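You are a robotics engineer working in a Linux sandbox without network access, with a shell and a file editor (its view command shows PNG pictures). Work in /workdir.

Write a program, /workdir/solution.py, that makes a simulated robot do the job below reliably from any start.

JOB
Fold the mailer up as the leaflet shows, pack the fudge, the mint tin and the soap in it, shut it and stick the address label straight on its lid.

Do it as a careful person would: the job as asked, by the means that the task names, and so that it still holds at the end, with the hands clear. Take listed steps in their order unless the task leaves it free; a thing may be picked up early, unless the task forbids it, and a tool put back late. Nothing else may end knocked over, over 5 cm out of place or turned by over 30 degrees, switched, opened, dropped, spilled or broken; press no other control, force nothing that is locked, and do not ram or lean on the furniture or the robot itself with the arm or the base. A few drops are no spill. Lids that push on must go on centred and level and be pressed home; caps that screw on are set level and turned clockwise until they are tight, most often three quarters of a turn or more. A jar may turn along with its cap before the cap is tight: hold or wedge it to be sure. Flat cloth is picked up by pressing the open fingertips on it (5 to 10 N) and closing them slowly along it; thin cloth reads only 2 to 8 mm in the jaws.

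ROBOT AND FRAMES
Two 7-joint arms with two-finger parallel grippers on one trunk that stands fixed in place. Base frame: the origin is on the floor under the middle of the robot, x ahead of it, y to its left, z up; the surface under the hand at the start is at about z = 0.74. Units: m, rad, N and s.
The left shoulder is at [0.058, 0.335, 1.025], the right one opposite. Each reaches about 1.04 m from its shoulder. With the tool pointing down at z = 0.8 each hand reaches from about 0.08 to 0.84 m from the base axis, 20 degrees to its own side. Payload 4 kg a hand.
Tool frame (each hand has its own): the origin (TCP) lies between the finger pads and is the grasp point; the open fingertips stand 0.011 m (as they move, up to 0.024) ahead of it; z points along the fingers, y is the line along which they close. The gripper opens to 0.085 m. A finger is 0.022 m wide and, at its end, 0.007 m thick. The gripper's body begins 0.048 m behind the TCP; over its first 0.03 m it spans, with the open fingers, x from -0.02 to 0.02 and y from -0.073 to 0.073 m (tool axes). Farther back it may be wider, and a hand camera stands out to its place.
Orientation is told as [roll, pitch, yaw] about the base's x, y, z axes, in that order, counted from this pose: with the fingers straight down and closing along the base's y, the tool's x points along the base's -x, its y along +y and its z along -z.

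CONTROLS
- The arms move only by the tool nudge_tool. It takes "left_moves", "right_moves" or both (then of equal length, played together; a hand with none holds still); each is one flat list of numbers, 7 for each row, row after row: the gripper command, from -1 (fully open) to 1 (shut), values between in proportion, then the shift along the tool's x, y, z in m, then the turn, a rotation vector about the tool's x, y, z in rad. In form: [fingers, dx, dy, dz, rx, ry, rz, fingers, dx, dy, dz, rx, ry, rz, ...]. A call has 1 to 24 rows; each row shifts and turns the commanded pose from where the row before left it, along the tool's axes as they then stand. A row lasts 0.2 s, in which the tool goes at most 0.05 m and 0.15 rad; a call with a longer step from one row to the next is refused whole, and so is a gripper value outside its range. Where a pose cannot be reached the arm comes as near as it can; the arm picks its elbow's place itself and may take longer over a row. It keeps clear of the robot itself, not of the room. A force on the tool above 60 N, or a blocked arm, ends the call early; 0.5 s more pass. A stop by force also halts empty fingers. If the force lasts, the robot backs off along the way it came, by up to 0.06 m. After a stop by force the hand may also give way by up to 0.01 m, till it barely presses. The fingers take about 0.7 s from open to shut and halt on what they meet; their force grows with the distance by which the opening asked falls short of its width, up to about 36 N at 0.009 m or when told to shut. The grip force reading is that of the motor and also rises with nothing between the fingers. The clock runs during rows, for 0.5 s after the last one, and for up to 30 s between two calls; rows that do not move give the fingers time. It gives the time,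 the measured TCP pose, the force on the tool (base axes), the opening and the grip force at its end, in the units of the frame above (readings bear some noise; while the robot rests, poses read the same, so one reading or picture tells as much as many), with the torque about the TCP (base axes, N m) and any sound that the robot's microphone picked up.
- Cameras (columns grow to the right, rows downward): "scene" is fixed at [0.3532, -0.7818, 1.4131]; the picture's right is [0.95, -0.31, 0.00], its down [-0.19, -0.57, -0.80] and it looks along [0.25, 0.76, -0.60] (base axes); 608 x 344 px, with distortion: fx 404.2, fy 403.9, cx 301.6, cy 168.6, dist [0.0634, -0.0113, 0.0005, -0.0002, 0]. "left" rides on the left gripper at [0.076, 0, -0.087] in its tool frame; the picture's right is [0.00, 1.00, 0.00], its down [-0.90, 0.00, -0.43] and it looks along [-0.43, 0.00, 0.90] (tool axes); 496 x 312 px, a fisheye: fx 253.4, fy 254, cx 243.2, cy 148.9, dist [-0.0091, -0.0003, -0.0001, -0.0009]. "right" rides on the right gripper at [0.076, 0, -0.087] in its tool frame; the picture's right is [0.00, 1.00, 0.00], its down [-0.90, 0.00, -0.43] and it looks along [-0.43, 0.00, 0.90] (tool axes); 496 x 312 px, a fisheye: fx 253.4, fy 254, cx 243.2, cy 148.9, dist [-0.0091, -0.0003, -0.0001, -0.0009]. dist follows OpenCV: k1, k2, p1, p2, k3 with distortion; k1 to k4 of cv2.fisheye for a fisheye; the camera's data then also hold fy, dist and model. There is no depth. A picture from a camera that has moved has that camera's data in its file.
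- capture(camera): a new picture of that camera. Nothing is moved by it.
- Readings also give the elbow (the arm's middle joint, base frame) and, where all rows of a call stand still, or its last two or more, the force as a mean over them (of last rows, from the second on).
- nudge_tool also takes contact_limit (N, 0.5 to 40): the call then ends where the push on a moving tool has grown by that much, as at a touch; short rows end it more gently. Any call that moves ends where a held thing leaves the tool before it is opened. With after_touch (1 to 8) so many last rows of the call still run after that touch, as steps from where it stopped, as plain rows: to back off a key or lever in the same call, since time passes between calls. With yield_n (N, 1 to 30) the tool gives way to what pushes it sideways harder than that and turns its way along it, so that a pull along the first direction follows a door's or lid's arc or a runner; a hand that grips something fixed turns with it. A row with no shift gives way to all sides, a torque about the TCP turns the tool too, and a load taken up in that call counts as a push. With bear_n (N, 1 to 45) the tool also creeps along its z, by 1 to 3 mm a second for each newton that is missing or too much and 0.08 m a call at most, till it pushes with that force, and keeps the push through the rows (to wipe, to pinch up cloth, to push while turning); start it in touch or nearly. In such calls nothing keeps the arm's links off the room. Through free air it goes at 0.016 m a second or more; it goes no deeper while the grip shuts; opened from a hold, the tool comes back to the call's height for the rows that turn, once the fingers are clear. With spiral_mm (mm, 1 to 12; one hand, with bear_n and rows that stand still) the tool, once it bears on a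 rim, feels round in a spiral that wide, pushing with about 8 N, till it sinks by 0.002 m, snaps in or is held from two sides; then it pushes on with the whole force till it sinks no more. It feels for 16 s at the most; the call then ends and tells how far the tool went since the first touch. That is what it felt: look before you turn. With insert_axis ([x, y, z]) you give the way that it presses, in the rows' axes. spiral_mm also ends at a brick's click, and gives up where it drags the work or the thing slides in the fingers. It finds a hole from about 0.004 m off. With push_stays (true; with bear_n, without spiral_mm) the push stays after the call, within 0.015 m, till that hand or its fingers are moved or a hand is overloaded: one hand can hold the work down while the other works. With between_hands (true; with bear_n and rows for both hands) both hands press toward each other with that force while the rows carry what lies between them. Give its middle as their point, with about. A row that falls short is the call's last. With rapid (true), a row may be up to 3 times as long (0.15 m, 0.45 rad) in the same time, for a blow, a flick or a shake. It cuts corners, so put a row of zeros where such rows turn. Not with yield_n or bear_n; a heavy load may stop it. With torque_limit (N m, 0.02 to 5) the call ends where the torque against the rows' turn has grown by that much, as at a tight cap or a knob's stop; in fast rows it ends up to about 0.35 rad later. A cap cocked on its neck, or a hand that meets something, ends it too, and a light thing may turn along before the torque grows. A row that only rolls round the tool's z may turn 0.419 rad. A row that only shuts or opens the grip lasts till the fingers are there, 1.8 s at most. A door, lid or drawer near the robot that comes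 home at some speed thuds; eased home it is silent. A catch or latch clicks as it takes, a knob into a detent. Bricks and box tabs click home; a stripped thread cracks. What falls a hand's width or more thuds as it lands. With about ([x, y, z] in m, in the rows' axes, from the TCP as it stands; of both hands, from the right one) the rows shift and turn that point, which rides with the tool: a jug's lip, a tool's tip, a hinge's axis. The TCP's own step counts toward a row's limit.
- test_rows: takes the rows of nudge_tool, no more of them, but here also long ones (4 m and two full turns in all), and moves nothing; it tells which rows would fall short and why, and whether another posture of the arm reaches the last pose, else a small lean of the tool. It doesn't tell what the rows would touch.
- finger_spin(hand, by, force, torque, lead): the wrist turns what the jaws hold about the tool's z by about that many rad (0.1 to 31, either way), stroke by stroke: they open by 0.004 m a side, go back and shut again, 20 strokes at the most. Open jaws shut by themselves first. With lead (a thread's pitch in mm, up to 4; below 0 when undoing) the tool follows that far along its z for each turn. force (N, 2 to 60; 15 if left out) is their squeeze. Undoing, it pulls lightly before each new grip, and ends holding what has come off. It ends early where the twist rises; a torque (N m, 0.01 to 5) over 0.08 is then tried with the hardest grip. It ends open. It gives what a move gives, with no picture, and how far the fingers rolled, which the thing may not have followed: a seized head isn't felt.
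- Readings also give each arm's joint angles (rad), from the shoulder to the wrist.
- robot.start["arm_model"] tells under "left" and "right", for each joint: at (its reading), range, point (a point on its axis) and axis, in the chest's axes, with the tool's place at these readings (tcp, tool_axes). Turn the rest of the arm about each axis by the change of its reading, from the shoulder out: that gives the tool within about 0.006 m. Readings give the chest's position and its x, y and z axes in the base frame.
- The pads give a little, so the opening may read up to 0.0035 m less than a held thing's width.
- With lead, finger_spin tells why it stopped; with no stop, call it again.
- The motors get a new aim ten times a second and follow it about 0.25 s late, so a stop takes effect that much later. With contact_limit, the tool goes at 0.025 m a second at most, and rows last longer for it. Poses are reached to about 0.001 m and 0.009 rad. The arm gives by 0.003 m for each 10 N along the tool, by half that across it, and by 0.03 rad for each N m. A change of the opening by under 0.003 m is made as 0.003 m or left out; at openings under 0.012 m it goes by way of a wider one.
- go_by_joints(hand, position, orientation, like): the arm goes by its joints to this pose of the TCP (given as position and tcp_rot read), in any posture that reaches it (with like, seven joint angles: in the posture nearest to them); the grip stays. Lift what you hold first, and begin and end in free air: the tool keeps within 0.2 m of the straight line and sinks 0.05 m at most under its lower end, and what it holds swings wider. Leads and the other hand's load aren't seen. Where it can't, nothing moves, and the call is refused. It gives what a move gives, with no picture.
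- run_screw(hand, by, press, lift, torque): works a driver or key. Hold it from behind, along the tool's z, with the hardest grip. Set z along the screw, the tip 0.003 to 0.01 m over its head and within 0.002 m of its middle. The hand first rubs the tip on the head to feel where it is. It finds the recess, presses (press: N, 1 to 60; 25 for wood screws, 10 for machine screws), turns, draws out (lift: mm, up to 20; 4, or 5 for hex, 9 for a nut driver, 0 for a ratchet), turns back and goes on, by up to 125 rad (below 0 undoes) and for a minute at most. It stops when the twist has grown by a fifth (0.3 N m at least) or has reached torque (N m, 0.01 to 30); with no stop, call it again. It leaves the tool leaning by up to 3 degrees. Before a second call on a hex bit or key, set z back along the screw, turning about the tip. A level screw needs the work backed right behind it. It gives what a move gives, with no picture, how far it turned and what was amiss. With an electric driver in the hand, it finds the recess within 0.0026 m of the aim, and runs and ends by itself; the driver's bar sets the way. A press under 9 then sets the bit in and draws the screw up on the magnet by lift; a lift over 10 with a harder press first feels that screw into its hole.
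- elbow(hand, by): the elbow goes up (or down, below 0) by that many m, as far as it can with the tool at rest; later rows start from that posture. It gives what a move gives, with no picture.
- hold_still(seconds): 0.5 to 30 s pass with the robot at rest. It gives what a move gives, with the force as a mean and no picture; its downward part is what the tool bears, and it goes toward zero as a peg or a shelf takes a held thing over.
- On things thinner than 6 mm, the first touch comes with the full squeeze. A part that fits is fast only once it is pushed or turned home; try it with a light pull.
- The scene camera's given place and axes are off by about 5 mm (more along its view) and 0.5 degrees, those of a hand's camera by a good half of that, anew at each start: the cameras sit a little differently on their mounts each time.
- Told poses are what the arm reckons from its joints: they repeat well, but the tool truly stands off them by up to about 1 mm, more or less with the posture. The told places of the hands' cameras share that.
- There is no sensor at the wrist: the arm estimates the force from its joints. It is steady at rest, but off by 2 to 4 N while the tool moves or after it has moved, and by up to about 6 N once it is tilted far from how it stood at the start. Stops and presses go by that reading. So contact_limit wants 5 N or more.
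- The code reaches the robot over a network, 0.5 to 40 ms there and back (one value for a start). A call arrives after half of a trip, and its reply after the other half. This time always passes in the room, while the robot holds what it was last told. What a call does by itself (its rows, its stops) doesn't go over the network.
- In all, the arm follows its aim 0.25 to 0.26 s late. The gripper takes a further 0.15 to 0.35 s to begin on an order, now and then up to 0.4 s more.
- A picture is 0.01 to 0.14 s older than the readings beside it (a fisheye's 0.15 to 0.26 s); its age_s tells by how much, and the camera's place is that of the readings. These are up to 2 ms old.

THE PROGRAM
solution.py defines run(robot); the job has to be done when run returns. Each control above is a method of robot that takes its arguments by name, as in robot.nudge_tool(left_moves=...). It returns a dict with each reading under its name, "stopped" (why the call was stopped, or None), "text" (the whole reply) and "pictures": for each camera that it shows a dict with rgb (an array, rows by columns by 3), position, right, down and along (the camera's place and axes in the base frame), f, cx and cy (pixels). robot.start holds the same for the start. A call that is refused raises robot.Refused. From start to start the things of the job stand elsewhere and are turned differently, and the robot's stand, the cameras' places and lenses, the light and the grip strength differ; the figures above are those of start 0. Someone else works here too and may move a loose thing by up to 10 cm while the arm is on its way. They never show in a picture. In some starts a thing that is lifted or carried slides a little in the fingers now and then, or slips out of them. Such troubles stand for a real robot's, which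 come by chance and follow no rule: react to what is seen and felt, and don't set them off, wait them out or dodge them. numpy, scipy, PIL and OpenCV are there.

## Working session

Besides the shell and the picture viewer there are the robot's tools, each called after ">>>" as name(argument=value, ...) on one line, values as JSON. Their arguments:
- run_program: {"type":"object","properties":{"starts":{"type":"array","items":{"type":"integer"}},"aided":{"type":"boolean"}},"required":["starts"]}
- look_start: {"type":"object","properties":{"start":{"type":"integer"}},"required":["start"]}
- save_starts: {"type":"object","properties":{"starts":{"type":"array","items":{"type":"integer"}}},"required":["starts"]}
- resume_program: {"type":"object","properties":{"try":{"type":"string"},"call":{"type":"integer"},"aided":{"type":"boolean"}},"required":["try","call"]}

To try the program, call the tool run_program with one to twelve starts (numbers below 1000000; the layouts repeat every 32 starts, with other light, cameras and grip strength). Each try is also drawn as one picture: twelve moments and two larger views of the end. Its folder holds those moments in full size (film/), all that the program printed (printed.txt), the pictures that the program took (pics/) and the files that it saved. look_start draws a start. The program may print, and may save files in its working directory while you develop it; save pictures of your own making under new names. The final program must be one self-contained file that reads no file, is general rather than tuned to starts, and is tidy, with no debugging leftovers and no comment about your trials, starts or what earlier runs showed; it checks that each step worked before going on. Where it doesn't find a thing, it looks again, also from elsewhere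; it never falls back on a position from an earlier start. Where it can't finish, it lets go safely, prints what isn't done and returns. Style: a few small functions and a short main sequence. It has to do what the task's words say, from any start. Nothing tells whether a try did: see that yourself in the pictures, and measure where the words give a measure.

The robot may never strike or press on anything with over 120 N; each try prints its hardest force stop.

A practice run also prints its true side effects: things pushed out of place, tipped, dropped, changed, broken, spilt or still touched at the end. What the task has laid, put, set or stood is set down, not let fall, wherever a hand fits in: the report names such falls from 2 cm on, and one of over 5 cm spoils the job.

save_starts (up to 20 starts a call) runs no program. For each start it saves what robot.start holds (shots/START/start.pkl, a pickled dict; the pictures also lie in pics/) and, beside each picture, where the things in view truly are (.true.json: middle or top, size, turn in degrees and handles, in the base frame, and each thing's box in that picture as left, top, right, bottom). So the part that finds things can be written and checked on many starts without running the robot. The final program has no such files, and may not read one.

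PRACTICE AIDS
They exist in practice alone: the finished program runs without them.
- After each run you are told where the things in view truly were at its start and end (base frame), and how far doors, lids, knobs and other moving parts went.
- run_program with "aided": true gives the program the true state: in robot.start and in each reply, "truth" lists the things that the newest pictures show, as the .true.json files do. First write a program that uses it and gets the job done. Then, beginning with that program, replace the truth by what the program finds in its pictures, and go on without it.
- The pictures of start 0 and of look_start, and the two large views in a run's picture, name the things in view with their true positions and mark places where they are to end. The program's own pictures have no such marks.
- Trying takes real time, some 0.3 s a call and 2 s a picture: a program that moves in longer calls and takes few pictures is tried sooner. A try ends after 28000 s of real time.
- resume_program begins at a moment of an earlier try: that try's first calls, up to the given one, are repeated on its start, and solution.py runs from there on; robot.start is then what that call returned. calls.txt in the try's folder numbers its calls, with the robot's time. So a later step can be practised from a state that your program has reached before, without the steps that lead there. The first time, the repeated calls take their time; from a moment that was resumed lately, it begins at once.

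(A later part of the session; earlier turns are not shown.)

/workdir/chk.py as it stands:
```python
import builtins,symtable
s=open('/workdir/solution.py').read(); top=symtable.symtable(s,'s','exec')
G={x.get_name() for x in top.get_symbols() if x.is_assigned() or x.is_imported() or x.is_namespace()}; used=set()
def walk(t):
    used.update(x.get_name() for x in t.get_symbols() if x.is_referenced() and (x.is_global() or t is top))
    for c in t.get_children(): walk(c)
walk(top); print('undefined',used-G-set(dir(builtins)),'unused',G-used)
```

>>> run_program(starts=[200,201,202,203,204,205,206,207,316,317,318,319], aided=true)

```text
start 200: the program ran to its end; ended at 1045 s after 612 calls; force stops 0; side effects: none; picture: runs/122_start200/film.png
truly, at the start (base frame, m): mailer middle [0.569, -0.072, 0.741], turned -18.0 degrees; fudge middle [0.575, 0.311, 0.748], turned 114.0 degrees; mailer inside top [0.57, -0.068, 0.743], turned -18.0 degrees; mint tin middle [0.38, 0.319, 0.748], turned -84.0 degrees; soap middle [0.71, 0.352, 0.748], turned 80.0 degrees; address label middle [0.438, -0.333, 0.816], turned -78.0 degrees; mailer front wall middle [0.54, -0.161, 0.741], turned to 0.0 degrees (shut 90.0, open 0.0); mailer left front ear middle [0.425, -0.122, 0.741], turned to -0.0 degrees (shut 90.0, open 0.0); label feeder middle [0.471, -0.326, 0.777], turned -78.0 degrees; mailer left lid wing middle [0.519, 0.14, 0.741], turned to 0.0 degrees (shut 90.0, open 0.0); mailer right front ear middle [0.656, -0.197, 0.741], turned to -0.0 degrees (shut 90.0, open 0.0); mailer left outer wall middle [0.442, -0.031, 0.741], turned to -0.0 degrees (shut 90.0, open 0.0); mailer left wall top middle [0.406, -0.019, 0.741], turned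 to 0.0 degrees (shut 90.0, open 0.0); mailer right outer wall middle [0.695, -0.113, 0.741], turned to -0.0 degrees (shut 90.0, open 0.0); mailer tuck flap middle [0.654, 0.188, 0.741], turned to -0.0 degrees (shut 90.0, open 0.0); mailer back wall middle [0.598, 0.017, 0.741], turned to -0.0 degrees (shut 90.0, open 0.0)
truly, at the end (base frame, m): address label middle [0.533, 0.003, 0.81], turned -91.0 degrees
truly, parts that move: mailer front wall turns from 90 (shut) to 0 (open) degrees: 0 at the start, 0 to 143.4 on the way, 89.4 at the end; mailer left front ear turns from 90 (shut) to 0 (open) degrees: -0 at the start, -16.7 to 155.4 on the way, 89.5 at the end; mailer left lid wing turns from 90 (shut) to 0 (open) degrees: 0 at the start, 0 to 162.3 on the way, 89.2 at the end; mailer right front ear turns from 90 (shut) to 0 (open) degrees: -0 at the start, -1.5 to 154.6 on the way, 89.6 at the end; mailer left outer wall turns from 90 (shut) to 0 (open) degrees: -0 at the start, -0 to 90.5 on the way, 89.6 at the end; mailer left wall top turns from 90 (shut) to 0 (open) degrees: 0 at the start, 0 to 94 on the way, 89.4 at the end; mailer right outer wall turns from 90 (shut) to 0 (open) degrees: -0 at the start, -0 to 90.5 on the way, 89.6 at the end; mailer tuck flap turns from 90 (shut) to 0 (open) degrees: -0 at the start, -0 to 129 on the way, 88.4 at the end

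start 201: the program ran to its end; ended at 1037 s after 587 calls; force stops 0; side effects: none; picture: runs/122_start201/film.png
truly, at the start (base frame, m): mailer middle [0.584, -0.028, 0.741], turned -56.0 degrees; fudge middle [0.764, 0.258, 0.748], turned 1.0 degrees; mailer inside top [0.587, -0.025, 0.743], turned -56.0 degrees; mint tin middle [0.676, 0.38, 0.748], turned -78.0 degrees; soap middle [0.511, 0.293, 0.748], turned 128.0 degrees; address label middle [0.636, -0.367, 0.816], turned -77.0 degrees; mailer front wall middle [0.507, -0.08, 0.741], turned to 0.0 degrees (shut 90.0, open 0.0); mailer left front ear middle [0.44, 0.021, 0.741], turned to -0.0 degrees (shut 90.0, open 0.0); mailer right front ear middle [0.576, -0.18, 0.741], turned to -0.0 degrees (shut 90.0, open 0.0); mailer left outer wall middle [0.509, 0.082, 0.741], turned to -0.0 degrees (shut 90.0, open 0.0); mailer right outer wall middle [0.659, -0.138, 0.741], turned to -0.0 degrees (shut 90.0, open 0.0); mailer left inner wall middle [0.467, 0.144, 0.741], turned to 0.0 degrees (shut 90.0, open 0.0); mailer left wall top middle [0.488, 0.114, 0.741], turned to 0.0 degrees (shut 90.0, open 0.0); mailer right wall top middle [0.68, -0.169, 0.741], turned to 0.0 degrees (shut 90.0, open 0.0); mailer back wall middle [0.662, 0.025, 0.741], turned to -0.0 degrees (shut 90.0, open 0.0); mailer left back ear middle [0.592, 0.125, 0.741], turned to 0.0 degrees (shut 90.0, open 0.0)
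truly, at the end (base frame, m): address label middle [0.533, 0.004, 0.81], turned -91.0 degrees
truly, parts that move: mailer front wall turns from 90 (shut) to 0 (open) degrees: 0 at the start, 0 to 143.6 on the way, 89.4 at the end; mailer left front ear turns from 90 (shut) to 0 (open) degrees: -0 at the start, -17 to 156.2 on the way, 89.5 at the end; mailer right front ear turns from 90 (shut) to 0 (open) degrees: -0 at the start, -4.3 to 156.1 on the way, 89.6 at the end; mailer left outer wall turns from 90 (shut) to 0 (open) degrees: -0 at the start, -0 to 90.5 on the way, 89.6 at the end; mailer right outer wall turns from 90 (shut) to 0 (open) degrees: -0 at the start, -0 to 90.5 on the way, 89.6 at the end; mailer left inner wall turns from 90 (shut) to 0 (open) degrees: 0 at the start, 0 to 154.6 on the way, 90.9 at the end; mailer left wall top turns from 90 (shut) to 0 (open) degrees: 0 at the start, 0 to 93.1 on the way, 88.5 at the end; mailer right wall top turns from 90 (shut) to 0 (open) degrees: 0 at the start, 0 to 94 on the way, 90.7 at the end

start 202: the program ran to its end; ended at 1067 s after 594 calls; force stops 0; side effects: none; picture: runs/122_start202/film.png
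truly, at the start (base frame, m): mailer middle [0.595, 0.086, 0.741], turned -111.0 degrees; fudge middle [0.803, 0.274, 0.748], turned -144.0 degrees; mailer inside top [0.599, 0.084, 0.743], turned -111.0 degrees; mint tin middle [0.568, 0.448, 0.748], turned 5.0 degrees; soap middle [0.525, 0.329, 0.748], turned 100.0 degrees; address label middle [0.568, -0.334, 0.816], turned -107.0 degrees; mailer right front ear middle [0.466, 0.004, 0.741], turned to -0.0 degrees (shut 90.0, open 0.0); mailer left front ear middle [0.551, 0.232, 0.741], turned to -0.0 degrees (shut 90.0, open 0.0); mailer right wall top middle [0.535, -0.074, 0.741], turned to 0.0 degrees (shut 90.0, open 0.0); mailer right inner wall middle [0.522, -0.109, 0.741], turned to 0.0 degrees (shut 90.0, open 0.0); mailer right outer wall middle [0.548, -0.039, 0.741], turned to -0.0 degrees (shut 90.0, open 0.0); mailer front wall middle [0.508, 0.118, 0.741], turned to 0.0 degrees (shut 90.0, open 0.0); mailer left inner wall middle [0.668, 0.281, 0.741], turned to 0.0 degrees (shut 90.0, open 0.0); mailer left wall top middle [0.655, 0.246, 0.741], turned to 0.0 degrees (shut 90.0, open 0.0); mailer left outer wall middle [0.642, 0.21, 0.741], turned to -0.0 degrees (shut 90.0, open 0.0); mailer right back ear middle [0.639, -0.06, 0.741], turned to 0.0 degrees (shut 90.0, open 0.0)
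truly, at the end (base frame, m): address label middle [0.541, 0.003, 0.81], turned -91.0 degrees
truly, parts that move: mailer right front ear turns from 90 (shut) to 0 (open) degrees: -0 at the start, -6.9 to 158.9 on the way, 89.6 at the end; mailer left front ear turns from 90 (shut) to 0 (open) degrees: -0 at the start, -18.1 to 158.3 on the way, 89.5 at the end; mailer right wall top turns from 90 (shut) to 0 (open) degrees: 0 at the start, 0 to 94.1 on the way, 90.3 at the end; mailer right inner wall turns from 90 (shut) to 0 (open) degrees: 0 at the start, 0 to 154.6 on the way, 89.1 at the end; mailer right outer wall turns from 90 (shut) to 0 (open) degrees: -0 at the start, -0 to 90.5 on the way, 89.6 at the end; mailer front wall turns from 90 (shut) to 0 (open) degrees: 0 at the start, 0 to 144.5 on the way, 89.4 at the end; mailer left inner wall turns from 90 (shut) to 0 (open) degrees: 0 at the start, 0 to 154.5 on the way, 94.1 at the end; mailer left wall top turns from 90 (shut) to 0 (open) degrees: 0 at the start, 0 to 90.1 on the way, 85.3 at the end

start 203: the program ran to its end; ended at 1033 s after 566 calls; force stops 0; side effects: none; picture: runs/122_start203/film.png
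truly, at the start (base frame, m): mailer middle [0.583, 0.173, 0.741], turned -59.0 degrees; fudge middle [0.822, 0.454, 0.748], turned 68.0 degrees; mailer inside top [0.586, 0.175, 0.743], turned -59.0 degrees; mint tin middle [0.712, 0.579, 0.748], turned -95.0 degrees; soap middle [0.59, 0.565, 0.748], turned 177.0 degrees; address label middle [0.621, -0.279, 0.816], turned -108.0 degrees; mailer right front ear middle [0.566, 0.022, 0.741], turned to -0.0 degrees (shut 90.0, open 0.0); mailer front wall middle [0.503, 0.125, 0.741], turned to 0.0 degrees (shut 90.0, open 0.0); mailer left inner wall middle [0.476, 0.352, 0.741], turned to 0.0 degrees (shut 90.0, open 0.0); mailer left wall top middle [0.495, 0.32, 0.741], turned to -0.0 degrees (shut 90.0, open 0.0); mailer left outer wall middle [0.514, 0.287, 0.741], turned to -0.0 degrees (shut 90.0, open 0.0); mailer right outer wall middle [0.651, 0.059, 0.741], turned to -0.0 degrees (shut 90.0, open 0.0); mailer right wall top middle [0.671, 0.027, 0.741], turned to 0.0 degrees (shut 90.0, open 0.0); mailer left back ear middle [0.599, 0.325, 0.741], turned to 0.0 degrees (shut 90.0, open 0.0); mailer right inner wall middle [0.69, -0.005, 0.741], turned to 0.0 degrees (shut 90.0, open 0.0); mailer left front ear middle [0.441, 0.23, 0.741], turned to -0.0 degrees (shut 90.0, open 0.0)
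truly, at the end (base frame, m): address label middle [0.533, 0.002, 0.81], turned -91.0 degrees
truly, parts that move: mailer right front ear turns from 90 (shut) to 0 (open) degrees: -0 at the start, -6 to 155.4 on the way, 89.5 at the end; mailer front wall turns from 90 (shut) to 0 (open) degrees: 0 at the start, 0 to 144.2 on the way, 89.4 at the end; mailer left inner wall turns from 90 (shut) to 0 (open) degrees: 0 at the start, 0 to 154.5 on the way, 92.7 at the end; mailer left wall top turns from 90 (shut) to 0 (open) degrees: -0 at the start, -0 to 91.4 on the way, 86.7 at the end; mailer left outer wall turns from 90 (shut) to 0 (open) degrees: -0 at the start, -0 to 90.5 on the way, 89.6 at the end; mailer right outer wall turns from 90 (shut) to 0 (open) degrees: -0 at the start, -0 to 90.5 on the way, 89.6 at the end; mailer right wall top turns from 90 (shut) to 0 (open) degrees: 0 at the start, 0 to 92.6 on the way, 90.7 at the end; mailer left back ear turns from 90 (shut) to 0 (open) degrees: 0 at the start, -17.7 to 151.9 on the way, 89.5 at the end

start 204: the program ran to its end; ended at 1000 s after 546 calls; force stops 0; side effects: none; picture: runs/122_start204/film.png
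truly, at the start (base frame, m): mailer middle [0.581, 0.042, 0.741], turned -11.0 degrees; fudge middle [0.779, 0.335, 0.748], turned 154.0 degrees; mailer inside top [0.582, 0.045, 0.743], turned -11.0 degrees; mint tin middle [0.601, 0.42, 0.748], turned 24.0 degrees; soap middle [0.494, 0.506, 0.748], turned 63.0 degrees; address label middle [0.564, -0.39, 0.816], turned -112.0 degrees; mailer left lid wing middle [0.505, 0.245, 0.741], turned to 0.0 degrees (shut 90.0, open 0.0); mailer tuck flap middle [0.633, 0.31, 0.741], turned to -0.0 degrees (shut 90.0, open 0.0); mailer lid middle [0.616, 0.224, 0.741], turned to -0.0 degrees (shut 90.0, open 0.0); mailer left front ear middle [0.444, -0.026, 0.741], turned to -0.0 degrees (shut 90.0, open 0.0); mailer left wall top middle [0.413, 0.074, 0.741], turned to -0.0 degrees (shut 90.0, open 0.0); mailer left inner wall middle [0.376, 0.081, 0.741], turned to -0.0 degrees (shut 90.0, open 0.0); mailer left back ear middle [0.479, 0.155, 0.741], turned to 0.0 degrees (shut 90.0, open 0.0); mailer left outer wall middle [0.45, 0.067, 0.741], turned to -0.0 degrees (shut 90.0, open 0.0); mailer back wall middle [0.599, 0.134, 0.741], turned to -0.0 degrees (shut 90.0, open 0.0); mailer front wall middle [0.563, -0.05, 0.741], turned to 0.0 degrees (shut 90.0, open 0.0)
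truly, at the end (base frame, m): address label middle [0.532, 0.006, 0.81], turned -90.0 degrees
truly, parts that move: mailer left lid wing turns from 90 (shut) to 0 (open) degrees: 0 at the start, 0 to 160.4 on the way, 89.2 at the end; mailer tuck flap turns from 90 (shut) to 0 (open) degrees: -0 at the start, -0 to 128 on the way, 88.3 at the end; mailer lid turns from 90 (shut) to 0 (open) degrees: -0 at the start, -3.7 to 91.5 on the way, 91.3 at the end; mailer left front ear turns from 90 (shut) to 0 (open) degrees: -0 at the start, -17.8 to 156.8 on the way, 89.6 at the end; mailer left wall top turns from 90 (shut) to 0 (open) degrees: -0 at the start, -0 to 91.9 on the way, 87.1 at the end; mailer left inner wall turns from 90 (shut) to 0 (open) degrees: -0 at the start, -0 to 154.5 on the way, 92.3 at the end; mailer left back ear turns from 90 (shut) to 0 (open) degrees: 0 at the start, -17.4 to 149.8 on the way, 89.5 at the end; mailer left outer wall turns from 90 (shut) to 0 (open) degrees: -0 at the start, -0 to 90.5 on the way, 89.6 at the end

start 205: the program ran to its end; ended at 1075 s after 631 calls; force stops 0; side effects: none; picture: runs/122_start205/film.png
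truly, at the start (base frame, m): mailer middle [0.545, -0.205, 0.741], turned -30.0 degrees; fudge middle [0.453, 0.086, 0.748], turned 165.0 degrees; mailer inside top [0.547, -0.201, 0.743], turned -30.0 degrees; mint tin middle [0.66, 0.157, 0.748], turned -96.0 degrees; soap middle [0.479, 0.366, 0.748], turned -151.0 degrees; address label middle [0.497, -0.449, 0.816], turned -88.0 degrees; mailer left lid wing middle [0.539, 0.012, 0.741], turned to 0.0 degrees (shut 90.0, open 0.0); mailer front wall middle [0.498, -0.286, 0.741], turned to 0.0 degrees (shut 90.0, open 0.0); mailer left front ear middle [0.393, -0.224, 0.741], turned to -0.0 degrees (shut 90.0, open 0.0); mailer left outer wall middle [0.429, -0.139, 0.741], turned to -0.0 degrees (shut 90.0, open 0.0); mailer tuck flap middle [0.681, 0.033, 0.741], turned to -0.0 degrees (shut 90.0, open 0.0); mailer left wall top middle [0.396, -0.12, 0.741], turned to -0.0 degrees (shut 90.0, open 0.0); mailer back wall middle [0.591, -0.123, 0.741], turned to -0.0 degrees (shut 90.0, open 0.0); mailer left back ear middle [0.485, -0.064, 0.741], turned to 0.0 degrees (shut 90.0, open 0.0); mailer lid middle [0.637, -0.044, 0.741], turned to -0.0 degrees (shut 90.0, open 0.0); mailer right front ear middle [0.604, -0.345, 0.741], turned to -0.0 degrees (shut 90.0, open 0.0)
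truly, at the end (base frame, m): address label middle [0.535, 0.004, 0.81], turned -91.0 degrees
truly, parts that move: mailer left lid wing turns from 90 (shut) to 0 (open) degrees: 0 at the start, 0 to 158.9 on the way, 89.2 at the end; mailer front wall turns from 90 (shut) to 0 (open) degrees: 0 at the start, 0 to 143 on the way, 89.4 at the end; mailer left front ear turns from 90 (shut) to 0 (open) degrees: -0 at the start, -15.6 to 156.4 on the way, 89.5 at the end; mailer left outer wall turns from 90 (shut) to 0 (open) degrees: -0 at the start, -0 to 90.5 on the way, 89.6 at the end; mailer tuck flap turns from 90 (shut) to 0 (open) degrees: -0 at the start, -0 to 127.1 on the way, 88.2 at the end; mailer left wall top turns from 90 (shut) to 0 (open) degrees: -0 at the start, -0 to 94 on the way, 89.6 at the end; mailer back wall turns from 90 (shut) to 0 (open) degrees: -0 at the start, -0.1 to 143.3 on the way, 90.8 at the end; mailer left back ear turns from 90 (shut) to 0 (open) degrees: 0 at the start, -17.5 to 149.1 on the way, 89.5 at the end

start 206: the program ran to its end; ended at 1054 s after 595 calls; force stops 0; side effects: none; picture: runs/122_start206/film.png
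truly, at the start (base frame, m): mailer middle [0.626, -0.009, 0.741], turned 172.0 degrees; fudge middle [0.652, 0.381, 0.748], turned 177.0 degrees; mailer inside top [0.626, -0.013, 0.743], turned 172.0 degrees; mint tin middle [0.521, 0.284, 0.748], turned 28.0 degrees; soap middle [0.774, 0.214, 0.748], turned -169.0 degrees; address label middle [0.645, -0.457, 0.816], turned -70.0 degrees; mailer right front ear middle [0.518, 0.099, 0.741], turned to -0.0 degrees (shut 90.0, open 0.0); mailer front wall middle [0.639, 0.084, 0.741], turned to 0.0 degrees (shut 90.0, open 0.0); mailer right wall top middle [0.457, 0.014, 0.741], turned to -0.0 degrees (shut 90.0, open 0.0); mailer right outer wall middle [0.494, 0.009, 0.741], turned to -0.0 degrees (shut 90.0, open 0.0); mailer right inner wall middle [0.42, 0.019, 0.741], turned to -0.0 degrees (shut 90.0, open 0.0); mailer right lid wing middle [0.49, -0.178, 0.741], turned to 0.0 degrees (shut 90.0, open 0.0); mailer right back ear middle [0.494, -0.084, 0.741], turned to 0.0 degrees (shut 90.0, open 0.0); mailer lid middle [0.602, -0.193, 0.741], turned to -0.0 degrees (shut 90.0, open 0.0); mailer back wall middle [0.614, -0.102, 0.741], turned to -0.0 degrees (shut 90.0, open 0.0); mailer tuck flap middle [0.59, -0.28, 0.741], turned to -0.0 degrees (shut 90.0, open 0.0)
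truly, at the end (base frame, m): address label middle [0.536, 0.002, 0.811], turned -91.0 degrees
truly, parts that move: mailer right front ear turns from 90 (shut) to 0 (open) degrees: -0 at the start, -7.1 to 157.5 on the way, 89.5 at the end; mailer front wall turns from 90 (shut) to 0 (open) degrees: 0 at the start, -0.1 to 142.5 on the way, 89.4 at the end; mailer right wall top turns from 90 (shut) to 0 (open) degrees: -0 at the start, -0 to 94 on the way, 90.6 at the end; mailer right outer wall turns from 90 (shut) to 0 (open) degrees: -0 at the start, -0 to 90.5 on the way, 89.6 at the end; mailer right inner wall turns from 90 (shut) to 0 (open) degrees: -0 at the start, -0.2 to 154.6 on the way, 88.8 at the end; mailer right lid wing turns from 90 (shut) to 0 (open) degrees: 0 at the start, 0 to 158.4 on the way, 93.9 at the end; mailer right back ear turns from 90 (shut) to 0 (open) degrees: 0 at the start, -0.9 to 149.6 on the way, 89.5 at the end; mailer lid turns from 90 (shut) to 0 (open) degrees: -0 at the start, -3.6 to 91.5 on the way, 91.2 at the end

start 207: the program ran to its end; ended at 993 s after 554 calls; force stops 0; side effects: none; picture: runs/122_start207/film.png
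truly, at the start (base frame, m): mailer middle [0.496, 0.001, 0.741], turned -93.0 degrees; fudge middle [0.788, 0.175, 0.748], turned -34.0 degrees; mailer inside top [0.5, 0.0, 0.743], turned -93.0 degrees; mint tin middle [0.607, 0.335, 0.748], turned -77.0 degrees; soap middle [0.72, 0.339, 0.748], turned -93.0 degrees; address label middle [0.537, -0.445, 0.816], turned -80.0 degrees; mailer right front ear middle [0.398, -0.116, 0.741], turned to -0.0 degrees (shut 90.0, open 0.0); mailer right wall top middle [0.488, -0.17, 0.741], turned to 0.0 degrees (shut 90.0, open 0.0); mailer right outer wall middle [0.49, -0.132, 0.741], turned to -0.0 degrees (shut 90.0, open 0.0); mailer right inner wall middle [0.486, -0.207, 0.741], turned to 0.0 degrees (shut 90.0, open 0.0); mailer left front ear middle [0.41, 0.126, 0.741], turned to -0.0 degrees (shut 90.0, open 0.0); mailer left wall top middle [0.505, 0.171, 0.741], turned to 0.0 degrees (shut 90.0, open 0.0); mailer left inner wall middle [0.507, 0.208, 0.741], turned to 0.0 degrees (shut 90.0, open 0.0); mailer left outer wall middle [0.503, 0.133, 0.741], turned to -0.0 degrees (shut 90.0, open 0.0); mailer right back ear middle [0.582, -0.125, 0.741], turned to 0.0 degrees (shut 90.0, open 0.0); mailer front wall middle [0.403, 0.005, 0.741], turned to -0.0 degrees (shut 90.0, open 0.0)
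truly, at the end (base frame, m): address label middle [0.533, 0.0, 0.81], turned -90.0 degrees
truly, parts that move: mailer right front ear turns from 90 (shut) to 0 (open) degrees: -0 at the start, -6.2 to 157.2 on the way, 89.5 at the end; mailer right wall top turns from 90 (shut) to 0 (open) degrees: 0 at the start, 0 to 94 on the way, 90.8 at the end; mailer right outer wall turns from 90 (shut) to 0 (open) degrees: -0 at the start, -0 to 90.5 on the way, 89.6 at the end; mailer right inner wall turns from 90 (shut) to 0 (open) degrees: 0 at the start, 0 to 154.6 on the way, 88.6 at the end; mailer left front ear turns from 90 (shut) to 0 (open) degrees: -0 at the start, -18.3 to 157.3 on the way, 89.5 at the end; mailer left wall top turns from 90 (shut) to 0 (open) degrees: 0 at the start, 0 to 91.5 on the way, 86.4 at the end; mailer left inner wall turns from 90 (shut) to 0 (open) degrees: 0 at the start, 0 to 154.6 on the way, 93 at the end; mailer left outer wall turns from 90 (shut) to 0 (open) degrees: -0 at the start, -0 to 90.5 on the way, 89.6 at the end

start 316: the program ran to its end; ended at 1027 s after 584 calls; force stops 0; side effects: none; picture: runs/122_start316/film.png
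truly, at the start (base frame, m): mailer middle [0.549, -0.076, 0.741], turned -91.0 degrees; fudge middle [0.7, 0.194, 0.748], turned -53.0 degrees; mailer inside top [0.553, -0.076, 0.743], turned -91.0 degrees; mint tin middle [0.514, 0.283, 0.748], turned 151.0 degrees; soap middle [0.485, 0.404, 0.748], turned 100.0 degrees; address label middle [0.487, -0.401, 0.816], turned -122.0 degrees; mailer left inner wall middle [0.554, 0.132, 0.741], turned to 0.0 degrees (shut 90.0, open 0.0); mailer right front ear middle [0.454, -0.195, 0.741], turned to -0.0 degrees (shut 90.0, open 0.0); mailer left wall top middle [0.553, 0.095, 0.741], turned to 0.0 degrees (shut 90.0, open 0.0); mailer front wall middle [0.456, -0.074, 0.741], turned to 0.0 degrees (shut 90.0, open 0.0); mailer right outer wall middle [0.546, -0.209, 0.741], turned to -0.0 degrees (shut 90.0, open 0.0); mailer right wall top middle [0.545, -0.247, 0.741], turned to 0.0 degrees (shut 90.0, open 0.0); mailer left outer wall middle [0.552, 0.057, 0.741], turned to -0.0 degrees (shut 90.0, open 0.0); mailer right inner wall middle [0.545, -0.284, 0.741], turned to 0.0 degrees (shut 90.0, open 0.0); mailer left front ear middle [0.46, 0.048, 0.741], turned to -0.0 degrees (shut 90.0, open 0.0); mailer left back ear middle [0.644, 0.044, 0.741], turned to 0.0 degrees (shut 90.0, open 0.0)
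truly, at the end (base frame, m): address label middle [0.534, 0.006, 0.81], turned -91.0 degrees
truly, parts that move: mailer left inner wall turns from 90 (shut) to 0 (open) degrees: 0 at the start, 0 to 154.5 on the way, 89.7 at the end; mailer right front ear turns from 90 (shut) to 0 (open) degrees: -0 at the start, -1.3 to 157.1 on the way, 89.6 at the end; mailer left wall top turns from 90 (shut) to 0 (open) degrees: 0 at the start, 0 to 94.1 on the way, 89.7 at the end; mailer front wall turns from 90 (shut) to 0 (open) degrees: 0 at the start, 0 to 143.1 on the way, 89.4 at the end; mailer right outer wall turns from 90 (shut) to 0 (open) degrees: -0 at the start, -0 to 90.5 on the way, 89.6 at the end; mailer right wall top turns from 90 (shut) to 0 (open) degrees: 0 at the start, 0 to 94 on the way, 89.9 at the end; mailer left outer wall turns from 90 (shut) to 0 (open) degrees: -0 at the start, -0 to 90.5 on the way, 89.6 at the end; mailer right inner wall turns from 90 (shut) to 0 (open) degrees: 0 at the start, -0.2 to 154.7 on the way, 89.5 at the end

start 317: the program ran to its end; ended at 1080 s after 607 calls; force stops 1, the hardest at 61 N; side effects: none; picture: runs/122_start317/film.png
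truly, at the start (base frame, m): mailer middle [0.521, 0.125, 0.741], turned -160.0 degrees; fudge middle [0.665, 0.348, 0.748], turned -90.0 degrees; mailer inside top [0.523, 0.121, 0.743], turned -160.0 degrees; mint tin middle [0.502, 0.395, 0.748], turned 24.0 degrees; soap middle [0.618, 0.467, 0.748], turned 88.0 degrees; address label middle [0.53, -0.286, 0.816], turned -53.0 degrees; mailer front wall middle [0.489, 0.213, 0.741], turned to 0.0 degrees (shut 90.0, open 0.0); mailer left front ear middle [0.604, 0.253, 0.741], turned to -0.0 degrees (shut 90.0, open 0.0); mailer right back ear middle [0.438, -0.003, 0.741], turned to 0.0 degrees (shut 90.0, open 0.0); mailer right lid wing middle [0.478, -0.088, 0.741], turned to 0.0 degrees (shut 90.0, open 0.0); mailer right inner wall middle [0.325, 0.054, 0.741], turned to -0.0 degrees (shut 90.0, open 0.0); mailer right wall top middle [0.36, 0.067, 0.741], turned to -0.0 degrees (shut 90.0, open 0.0); mailer right outer wall middle [0.396, 0.08, 0.741], turned to -0.0 degrees (shut 90.0, open 0.0); mailer right front ear middle [0.376, 0.17, 0.741], turned to -0.0 degrees (shut 90.0, open 0.0); mailer left outer wall middle [0.646, 0.17, 0.741], turned to -0.0 degrees (shut 90.0, open 0.0); mailer left wall top middle [0.682, 0.183, 0.741], turned to 0.0 degrees (shut 90.0, open 0.0)
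truly, at the end (base frame, m): address label middle [0.531, 0.004, 0.81], turned -91.0 degrees
truly, parts that move: mailer front wall turns from 90 (shut) to 0 (open) degrees: 0 at the start, -0.1 to 143.8 on the way, 89.4 at the end; mailer left front ear turns from 90 (shut) to 0 (open) degrees: -0 at the start, -17.9 to 155.7 on the way, 89.5 at the end; mailer right back ear turns from 90 (shut) to 0 (open) degrees: 0 at the start, -5.3 to 152.3 on the way, 89.5 at the end; mailer right lid wing turns from 90 (shut) to 0 (open) degrees: 0 at the start, 0 to 156.3 on the way, 92.6 at the end; mailer right inner wall turns from 90 (shut) to 0 (open) degrees: -0 at the start, -0 to 154.6 on the way, 89.3 at the end; mailer right wall top turns from 90 (shut) to 0 (open) degrees: -0 at the start, -0 to 94 on the way, 90.1 at the end; mailer right outer wall turns from 90 (shut) to 0 (open) degrees: -0 at the start, -0 to 90.5 on the way, 89.6 at the end; mailer right front ear turns from 90 (shut) to 0 (open) degrees: -0 at the start, -16.5 to 155.6 on the way, 89.6 at the end
Stopped: stopped in row 13 (right hand): the force on the tool passed its limit at 61 N (the readings are from after the stop); the commanded pose is now the measured one. Not done: tip test

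start 318: the program ran to its end; ended at 1017 s after 593 calls; force stops 0; side effects: none; picture: runs/122_start318/film.png
truly, at the start (base frame, m): mailer middle [0.546, -0.055, 0.741], turned -82.0 degrees; fudge middle [0.715, 0.186, 0.748], turned -125.0 degrees; mailer inside top [0.55, -0.054, 0.743], turned -82.0 degrees; mint tin middle [0.699, 0.369, 0.748], turned -17.0 degrees; soap middle [0.481, 0.318, 0.748], turned 30.0 degrees; address label middle [0.62, -0.41, 0.816], turned -102.0 degrees; mailer left inner wall middle [0.517, 0.151, 0.741], turned to 0.0 degrees (shut 90.0, open 0.0); mailer left wall top middle [0.522, 0.115, 0.741], turned to 0.0 degrees (shut 90.0, open 0.0); mailer right front ear middle [0.472, -0.188, 0.741], turned to -0.0 degrees (shut 90.0, open 0.0); mailer front wall middle [0.454, -0.068, 0.741], turned to 0.0 degrees (shut 90.0, open 0.0); mailer left outer wall middle [0.527, 0.077, 0.741], turned to -0.0 degrees (shut 90.0, open 0.0); mailer left front ear middle [0.438, 0.052, 0.741], turned to -0.0 degrees (shut 90.0, open 0.0); mailer right outer wall middle [0.565, -0.186, 0.741], turned to -0.0 degrees (shut 90.0, open 0.0); mailer right wall top middle [0.571, -0.224, 0.741], turned to 0.0 degrees (shut 90.0, open 0.0); mailer left back ear middle [0.62, 0.079, 0.741], turned to 0.0 degrees (shut 90.0, open 0.0); mailer right inner wall middle [0.576, -0.26, 0.741], turned to 0.0 degrees (shut 90.0, open 0.0)
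truly, at the end (base frame, m): address label middle [0.537, 0.002, 0.81], turned -91.0 degrees
truly, parts that move: mailer left inner wall turns from 90 (shut) to 0 (open) degrees: 0 at the start, 0 to 154.5 on the way, 89.6 at the end; mailer left wall top turns from 90 (shut) to 0 (open) degrees: 0 at the start, 0 to 94 on the way, 89.8 at the end; mailer right front ear turns from 90 (shut) to 0 (open) degrees: -0 at the start, -1.1 to 158.4 on the way, 89.6 at the end; mailer front wall turns from 90 (shut) to 0 (open) degrees: 0 at the start, 0 to 142.9 on the way, 89.4 at the end; mailer left outer wall turns from 90 (shut) to 0 (open) degrees: -0 at the start, -0 to 90.5 on the way, 89.6 at the end; mailer left front ear turns from 90 (shut) to 0 (open) degrees: -0 at the start, -15.7 to 157 on the way, 89.5 at the end; mailer right outer wall turns from 90 (shut) to 0 (open) degrees: -0 at the start, -0 to 90.5 on the way, 89.6 at the end; mailer right wall top turns from 90 (shut) to 0 (open) degrees: 0 at the start, 0 to 94 on the way, 90.4 at the end

start 319: the program ran to its end; ended at 1073 s after 597 calls; force stops 0; side effects: none; picture: runs/122_start319/film.png
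truly, at the start (base frame, m): mailer middle [0.521, 0.024, 0.741], turned -84.0 degrees; fudge middle [0.61, 0.47, 0.748], turned -145.0 degrees; mailer inside top [0.525, 0.024, 0.743], turned -84.0 degrees; mint tin middle [0.766, 0.346, 0.748], turned -19.0 degrees; soap middle [0.628, 0.313, 0.748], turned -59.0 degrees; address label middle [0.651, -0.248, 0.816], turned -116.0 degrees; mailer right outer wall middle [0.535, -0.108, 0.741], turned to -0.0 degrees (shut 90.0, open 0.0); mailer right wall top middle [0.539, -0.146, 0.741], turned to 0.0 degrees (shut 90.0, open 0.0); mailer right inner wall middle [0.543, -0.183, 0.741], turned to 0.0 degrees (shut 90.0, open 0.0); mailer right front ear middle [0.442, -0.106, 0.741], turned to -0.0 degrees (shut 90.0, open 0.0); mailer right back ear middle [0.626, -0.087, 0.741], turned to 0.0 degrees (shut 90.0, open 0.0); label feeder middle [0.681, -0.263, 0.777], turned -116.0 degrees; mailer front wall middle [0.429, 0.014, 0.741], turned to 0.0 degrees (shut 90.0, open 0.0); mailer back wall middle [0.615, 0.034, 0.741], turned to -0.0 degrees (shut 90.0, open 0.0); mailer left inner wall middle [0.5, 0.231, 0.741], turned to 0.0 degrees (shut 90.0, open 0.0); mailer right lid wing middle [0.718, -0.069, 0.741], turned to 0.0 degrees (shut 90.0, open 0.0)
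truly, at the end (base frame, m): address label middle [0.535, -0.001, 0.81], turned -90.0 degrees
truly, parts that move: mailer right outer wall turns from 90 (shut) to 0 (open) degrees: -0 at the start, -0 to 90.5 on the way, 89.6 at the end; mailer right wall top turns from 90 (shut) to 0 (open) degrees: 0 at the start, 0 to 94 on the way, 90.7 at the end; mailer right inner wall turns from 90 (shut) to 0 (open) degrees: 0 at the start, -0.1 to 154.5 on the way, 88.7 at the end; mailer right front ear turns from 90 (shut) to 0 (open) degrees: -0 at the start, -16.6 to 155.1 on the way, 89.5 at the end; mailer right back ear turns from 90 (shut) to 0 (open) degrees: 0 at the start, -6 to 154 on the way, 89.5 at the end; mailer front wall turns from 90 (shut) to 0 (open) degrees: 0 at the start, 0 to 143.8 on the way, 89.4 at the end; mailer back wall turns from 90 (shut) to 0 (open) degrees: -0 at the start, -0 to 144 on the way, 90.8 at the end; mailer left inner wall turns from 90 (shut) to 0 (open) degrees: 0 at the start, 0 to 154.5 on the way, 89.8 at the end
```

```bash
cd /workdir && for d in runs/122_*; do echo $d; grep -h "rubbed" $d/log.txt | sed 's/ l \[[^]]*\] w3. / /; s/ r \[[^]]*\] w6. F\[[^]]*\]//; s/, \[0.[78].., 0.8..\]//g'| cut -c1-150; grep -h -E "^(35|50) " $d/log.txt | sed "s/, None, None//; s/, \[0.[78][0-9]*, 0.8[0-9]*\]//g; s/'//g" | tail -1| cut -c1-160; grep -c -i "slipped" $d/log.txt; done
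```

```text
runs/122_start200
   rubbed 4.0 F[-5.0, 0.5, 5.2] [([0.534, 0.0, 0.81], -91.0, 2)] [([0.535, 0.021, 0.808], 91.5)]
   rubbed 3.8 F[-5.5, -0.1, 7.6] [([0.534, 0.0, 0.81], -91.0, 2)] [([0.536, 0.021, 0.808], 91.5)]
   rubbed 4.0 F[-5.7, 0.6, 6.4] [([0.534, 0.0, 0.81], -91.0, 2)] [([0.536, 0.021, 0.808], 91.5)]
50 [(mailer, [0.562, 0.022, 0.786], 49), (address label, [0.613, 0.0, 0.831], 47)]
0
runs/122_start201
   rubbed 4.3 F[-4.3, 0.3, 4.6] [([0.532, 0.004, 0.81], -92.0, 2)] [([0.532, 0.023, 0.808], 91.5)]
   rubbed 4.1 F[-4.7, 1.5, 5.6] [([0.532, 0.004, 0.81], -91.0, 2)] [([0.532, 0.023, 0.808], 91.5)]
   rubbed 4.0 F[-6.6, 0.6, 6.5] [([0.532, 0.004, 0.81], -91.0, 2)] [([0.532, 0.023, 0.808], 91.5)]
50 [(mailer, [0.557, 0.022, 0.786], 50), (address label, [0.609, 0.001, 0.83], 47)]
0
runs/122_start202
   rubbed 3.8 F[-3.6, 0.1, 6.8] [([0.539, 0.004, 0.81], -91.0, 2)] [([0.539, 0.026, 0.808], 91.5)]
   rubbed 3.9 F[-2.0, 0.9, 7.2] [([0.539, 0.004, 0.81], -91.0, 2)] [([0.539, 0.026, 0.808], 91.5)]
   rubbed 3.9 F[-2.9, 2.6, 5.7] [([0.539, 0.004, 0.81], -91.0, 2)] [([0.539, 0.026, 0.808], 91.5)]
50 [(mailer, [0.563, 0.025, 0.783], 45), (address label, [0.612, 0.003, 0.831], 43)]
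0
runs/122_start203
   rubbed 3.8 F[-6.3, 0.4, 7.9] [([0.532, 0.002, 0.81], -91.0, 2)] [([0.533, 0.022, 0.808], 91.5)]
   rubbed 3.9 F[-6.6, -0.3, 7.3] [([0.532, 0.002, 0.81], -91.0, 2)] [([0.533, 0.022, 0.808], 91.5)]
   rubbed 3.8 F[-4.7, -0.5, 7.3] [([0.532, 0.002, 0.81], -91.0, 2)] [([0.533, 0.022, 0.808], 91.5)]
50 [(mailer, [0.557, 0.021, 0.786], 49), (address label, [0.609, 0.0, 0.83], 47)]
0
runs/122_start204
   rubbed 4.2 F[-6.6, -1.6, 7.8] [([0.531, 0.006, 0.81], -90.0, 2)] [([0.534, 0.025, 0.808], 91.5)]
   rubbed 4.2 F[-7.1, 0.1, 9.1] [([0.531, 0.006, 0.81], -90.0, 2)] [([0.534, 0.025, 0.808], 91.5)]
   rubbed 4.1 F[-5.7, 0.7, 8.3] [([0.531, 0.006, 0.81], -90.0, 2)] [([0.534, 0.026, 0.808], 91.5)]
50 [(mailer, [0.559, 0.026, 0.787], 49), (address label, [0.61, 0.005, 0.832], 47)]
0
runs/122_start205
   rubbed 4.5 F[-6.6, 0.2, 8.2] [([0.535, 0.004, 0.81], -91.0, 2)] [([0.535, 0.024, 0.808], 91.5)]
   rubbed 4.4 F[-7.3, -0.3, 9.3] [([0.535, 0.003, 0.81], -91.0, 2)] [([0.535, 0.024, 0.808], 91.5)]
   rubbed 4.3 F[-6.0, -0.7, 9.8] [([0.535, 0.003, 0.81], -91.0, 2)] [([0.535, 0.024, 0.808], 91.5)]
50 [(mailer, [0.562, 0.024, 0.786], 50), (address label, [0.615, 0.003, 0.829], 48)]
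0
runs/122_start206
   rubbed 4.1 F[-6.9, 0.7, 10.0] [([0.537, 0.002, 0.81], -91.0, 2)] [([0.535, 0.023, 0.808], 91.5)]
   rubbed 4.1 F[-6.4, -0.2, 8.9] [([0.537, 0.002, 0.81], -91.0, 2)] [([0.536, 0.023, 0.808], 91.5)]
   rubbed 4.4 F[-7.3, 1.9, 9.5] [([0.537, 0.002, 0.81], -91.0, 2)] [([0.536, 0.023, 0.808], 91.5)]
50 [(mailer, [0.561, 0.022, 0.788], 51), (address label, [0.616, 0.0, 0.829], 49)]
0
runs/122_start207
   rubbed 4.0 F[-4.9, 1.4, 6.5] [([0.533, 0.0, 0.81], -91.0, 2)] [([0.533, 0.022, 0.808], 91.5)]
   rubbed 3.8 F[-4.9, 2.3, 7.2] [([0.533, 0.0, 0.81], -91.0, 2)] [([0.533, 0.022, 0.808], 91.5)]
   rubbed 3.9 F[-4.1, 2.0, 7.2] [([0.533, 0.0, 0.81], -91.0, 2)] [([0.533, 0.022, 0.808], 91.5)]
50 [(mailer, [0.558, 0.022, 0.786], 49), (address label, [0.61, -0.001, 0.83], 47)]
0
runs/122_start316
   rubbed 3.5 F[-4.6, 0.9, 4.9] [([0.533, 0.005, 0.81], -91.0, 2)] [([0.533, 0.024, 0.808], 91.5)]
   rubbed 3.3 F[-4.6, 0.8, 4.7] [([0.533, 0.005, 0.81], -91.0, 2)] [([0.533, 0.024, 0.808], 91.5)]
   rubbed 3.4 F[-4.2, -0.1, 4.9] [([0.533, 0.005, 0.81], -91.0, 2)] [([0.533, 0.024, 0.808], 91.5)]
50 [(mailer, [0.558, 0.024, 0.786], 49), (address label, [0.611, 0.004, 0.829], 47)]
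0
runs/122_start317
   rubbed 4.1 F[-5.5, 0.4, 8.6] [([0.531, 0.004, 0.81], -91.0, 2)] [([0.532, 0.024, 0.808], 91.5)]
   rubbed 4.2 F[-5.5, 0.9, 9.0] [([0.531, 0.004, 0.81], -91.0, 2)] [([0.532, 0.024, 0.808], 91.5)]
   rubbed 4.1 F[-4.2, -0.2, 8.5] [([0.531, 0.004, 0.81], -91.0, 2)] [([0.532, 0.024, 0.808], 91.5)]
0
runs/122_start318
   rubbed 4.3 F[-2.9, 1.1, 9.4] [([0.535, 0.002, 0.81], -91.0, 2)] [([0.535, 0.022, 0.808], 91.5)]
   rubbed 4.3 F[-3.1, -0.9, 8.4] [([0.535, 0.002, 0.81], -91.0, 2)] [([0.535, 0.022, 0.808], 91.5)]
   rubbed 4.4 F[-1.5, -1.0, 8.6] [([0.535, 0.001, 0.81], -91.0, 2)] [([0.535, 0.022, 0.808], 91.5)]
50 [(mailer, [0.561, 0.022, 0.786], 49), (address label, [0.613, 0.001, 0.83], 47)]
0
runs/122_start319
   rubbed 3.9 F[-5.2, -2.0, 9.8] [([0.534, 0.0, 0.81], -91.0, 2)] [([0.534, 0.021, 0.808], 91.5)]
   rubbed 3.7 F[-5.5, -3.1, 6.8] [([0.534, 0.0, 0.81], -91.0, 2)] [([0.534, 0.021, 0.808], 91.5)]
   rubbed 3.6 F[-3.1, -2.5, 7.8] [([0.534, 0.0, 0.81], -91.0, 2)] [([0.534, 0.021, 0.808], 91.5)]
50 [(mailer, [0.56, 0.02, 0.787], 50), (address label, [0.613, -0.001, 0.83], 48)]
0
```

```bash
cd /workdir; ./mk2 final && python3 chk.py; awk 'length>120' solution.py | wc -l; grep -n -E "DEV|log\(|mark\(|show\(|open\(|truth" solution.py; cat src/2_see.py | grep -v '# DEV'
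```

```text
1246 lines
undefined set() unused {'run'}
0

# ---------------------------------------------------------------- seeing

ZOOM = 2
# Ranges of hue and saturation and the least brightness, in a picture balanced so that the table is grey.
COLOURS = {'table': [((0, 360), (0, 0.13), 0.3), ((180, 240), (0, 0.45), 0.25)],
           'mailer': [((36, 55), (0.62, 1), 0.5), ((12, 40), (0.86, 1), 0.15), ((39.5, 62), (0.47, 1), 1.3)],
           'mint tin': [((70, 155), (0.2, 1), 0.2), ((50, 70), (0.18, 0.42), 1.2)],
           'soap': [((248, 350), (0.19, 1), 0.25)],
           'fudge': [((-10, 15), (0.45, 1), 0.25)],
           'label': [((0, 60), (0.1, 0.45), 1.45)]}


def distance_to(mask):
    return cv2.distanceTransform(np.uint8(~mask), cv2.DIST_L2, 5)


def blobs(mask):
    """The mask's connected patches, largest first."""
    _, labels, stats, _ = cv2.connectedComponentsWithStats(np.uint8(mask), connectivity=4)
    return [labels == i + 1 for i in np.argsort(-stats[1:, cv2.CC_STAT_AREA])[:12]]


def largest(mask):
    return (blobs(mask) or [mask > 0])[0]


class View:
    """A hand camera's picture. mounts holds how far each camera sits off its told place."""

    def __init__(self, hand, picture, mounts):
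        self.hand, self.picture, self.mounts = hand, picture, mounts
        self.told = frame(np.array([picture[k] for k in ('right', 'down', 'along')]).T, picture['position'])
        rgb = cv2.resize(cv2.GaussianBlur(np.float32(picture['rgb']), (0, 0), 0.6), None, fx=ZOOM, fy=ZOOM)
        r, g, b = cv2.split(rgb)
        blue = (b > np.maximum(1.08 * r, g)) & (b > 40) & (b < 2.5 * r)
        table = np.median(rgb[blue], 0) if blue.any() else 150
        self.hue, self.sat, self.light = cv2.split(cv2.cvtColor(rgb / table, cv2.COLOR_RGB2HSV))

    def mask(self, name):
        return np.any([(wrap(self.hue, hue[0]) <= hue[1]) & (sat[0] <= self.sat) & (self.sat <= sat[1])
                       & (self.light > light) for hue, sat, light in COLOURS[name]], 0)

    def sides(self, name):
        """+1 where the picture shows the thing, -1 where it shows what lies behind it, 0 where it can't tell."""
        thing, behind = self.mask(name), True
        if name != 'label':
            tint, reach = self.sat * self.light, np.ones((9, 9))
            peak = cv2.dilate(tint * thing, reach)
            thing, behind = thing | (peak > 0) & (tint > peak / 2), cv2.dilate(np.uint8(self.mask('table')), reach)
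        return np.where(cv2.morphologyEx(np.uint8(thing), cv2.MORPH_CLOSE, np.ones((5, 5))), 1, -np.int8(behind))

    def pixels(self, points, trial=()):
        mounts = {**self.mounts, **dict(trial)}
        off = np.array([mounts.get((kind, self.hand, i), 0.0) for kind in ('offset', 'tilt') for i in range(3)])
        camera = self.told @ frame(cv2.Rodrigues(np.radians(off[3:]))[0], off[:3])
        x, y, z = ((points - point(camera)) @ camera[:3, :3]).T
        p, r = self.picture, np.hypot(x, y) + 1e-9
        angle = np.minimum(np.arctan2(r, z), 1.4)
        scale = angle * np.polyval([*p['dist'][::-1], 1], angle ** 2) / r
        return (np.stack([p['f'] * x * scale + p['cx'], p['fy'] * y * scale + p['cy']], 1) + 0.5) * ZOOM - 0.5

    def sample(self, image, points, trial=(), order=0):
        return map_coordinates(image, self.pixels(points, trial).T[::-1], order=order)

    def draw(self, points, ends, trial=()):
        image = np.zeros(self.hue.shape, np.uint8)
        for plate in np.split(np.int32(np.round(self.pixels(points, trial) * 16)), ends):
            cv2.fillConvexPoly(image, cv2.convexHull(plate), 1, shift=4)
        return image


def coverage(views, name):
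    """A function that tells how well the thing, in a given state, covers its colour and nothing else."""
    sides = [np.float32(view.sides(name)) for view in views]

    def score(state):
        shape = rims(name, state)
        return sum(cv2.sumElems(cv2.copyTo(side, view.draw(*shape)))[0] for view, side in zip(views, sides))
    return score


def fit(views, name, state, spread):
    """Lay the thing's outline on its outline in the views. spread tells how unsure each free value is.

    The new state's agreement is the share of the visible outline that matches."""
    keys, scale = list(spread), np.array(list(spread.values()))
    start, x = np.array([state.get(key, 0) for key in keys]), np.zeros(len(keys) + len(views))
    sides = [view.sides(name) for view in views]
    near = [(distance_to(side > 0), distance_to(side < 0)) for side in sides]
    fields = [cv2.GaussianBlur(a - b, (0, 0), 1) / ZOOM for a, b in near]
    visible = [distance_to((side == 0) & (a + b > 6 * ZOOM)) > abs(a - b) for side, (a, b) in zip(sides, near)]

    def trial(x):
        return {**state, **dict(zip(keys, start + x[:len(keys)] * scale))}

    def misses(x, chosen):
        points = rims(name, trial(x))[0]
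        return np.concatenate([view.sample(field, points[on], trial(x), 1) + 0.3 * swell
                               for view, field, on, swell in zip(views, fields, chosen, x[len(keys):])])

    for slack in (8, 5, 3, 2, 1.5, 1, 0.7, 0.7, 0.7):
        points, ends = rims(name, trial(x))
        inner = [cv2.erode(cv2.dilate(view.draw(points, ends, trial(x)), np.ones((7, 7))), np.ones((9, 9)))
                 for view in views]
        chosen = [view.sample(seen & (core == 0), points, trial(x)) for view, seen, core in zip(views, visible, inner)]
        miss = misses(x, chosen)
        if len(miss) < 20:
            return {**state, 'agreement': 0}
        slope = np.array([(misses(x + 0.02 * unit, chosen) - miss) / 0.02 for unit in np.eye(len(x))])
        weighted = slope * 0.2 / (1 + (miss / slack) ** 2) ** 2
        x -= np.linalg.solve(weighted @ slope.T + np.eye(len(x)), weighted @ miss + x)
    return {**trial(x), 'agreement': np.mean(abs(miss) < 3)}


GRID = np.mgrid[0.2:1.2:0.004, -0.8:0.9:0.004].transpose(1, 2, 0)
PLACE = {'x': 0.02, 'y': 0.02, 'yaw': 5}


def from_above(views, name, z=0):
    """Which cells of GRID, at this height over the table, show the thing's colour in any of the views."""
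    cells = np.c_[GRID.reshape(-1, 2), np.full(GRID.size // 2, TABLE + z)]
    return np.any([view.sample(view.mask(name), cells) for view in views], 0).reshape(GRID.shape[:2])


def table_top(views):
    """The cells of GRID where the table is seen."""
    blue = from_above(views, 'table')
    return blue & largest(cv2.medianBlur(np.uint8(blue | from_above(views, 'mailer')), 9))


def track(views, name, state, creases=()):
    """The state near this one, with new angles for these creases, that fits the views best."""
    score, expected, steps = coverage(views, name), state, np.linspace(-1, 1, 15)
    moves = {'x': 0.03 * steps, 'y': 0.03 * steps, 'yaw': np.r_[10 * steps, 84 * steps if name in GOODS else []]}
    for key in [*moves, *creases] * 2:
        now, doubt = (state[key], 0) if key in moves else (expected.get(key, 0), 8)
        values = now + moves[key] if key in moves else [now, *range(0, 126, 5)]
        state = max(({**state, key: v} for v in values), key=lambda s: score(s) - doubt * abs(s[key] - now))
    return fit(views, name, state, {**PLACE, **dict.fromkeys(creases, 8)})


def best(states, least=0.82):
    """The state that agrees best with its views, or None if none agrees well enough."""
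    return max((s for s in states if s and s['agreement'] > least), key=lambda s: s['agreement'], default=None)


def find(views, name, state=()):
    """Find a thing anywhere on the table. None if it isn't seen."""
    table, found = GRID[table_top(views)], []
    z, most = {'mailer': (0, 1e5), 'label': (FEEDER_HEIGHT, 700)}.get(name, (GOODS_HEIGHT, 800))
    for blob in blobs(cv2.medianBlur(np.uint8(from_above(views, name, z)), 5))[:1 if name == 'mailer' else None]:
        middle = GRID[blob].mean(0)
        if 60 < blob.sum() < most and np.all((table < middle).any(0) & (table > middle).any(0)):
            places = {yaw: point(on_table(*middle, yaw), 0, -0.05 * (name == 'mailer')) for yaw in range(-180, 180, 6)}
            guess = max((dict(state, x=p[0], y=p[1], yaw=yaw) for yaw, p in places.items()), key=coverage(views, name))
            found.append(track(views, name, guess))
    return best(found)
```

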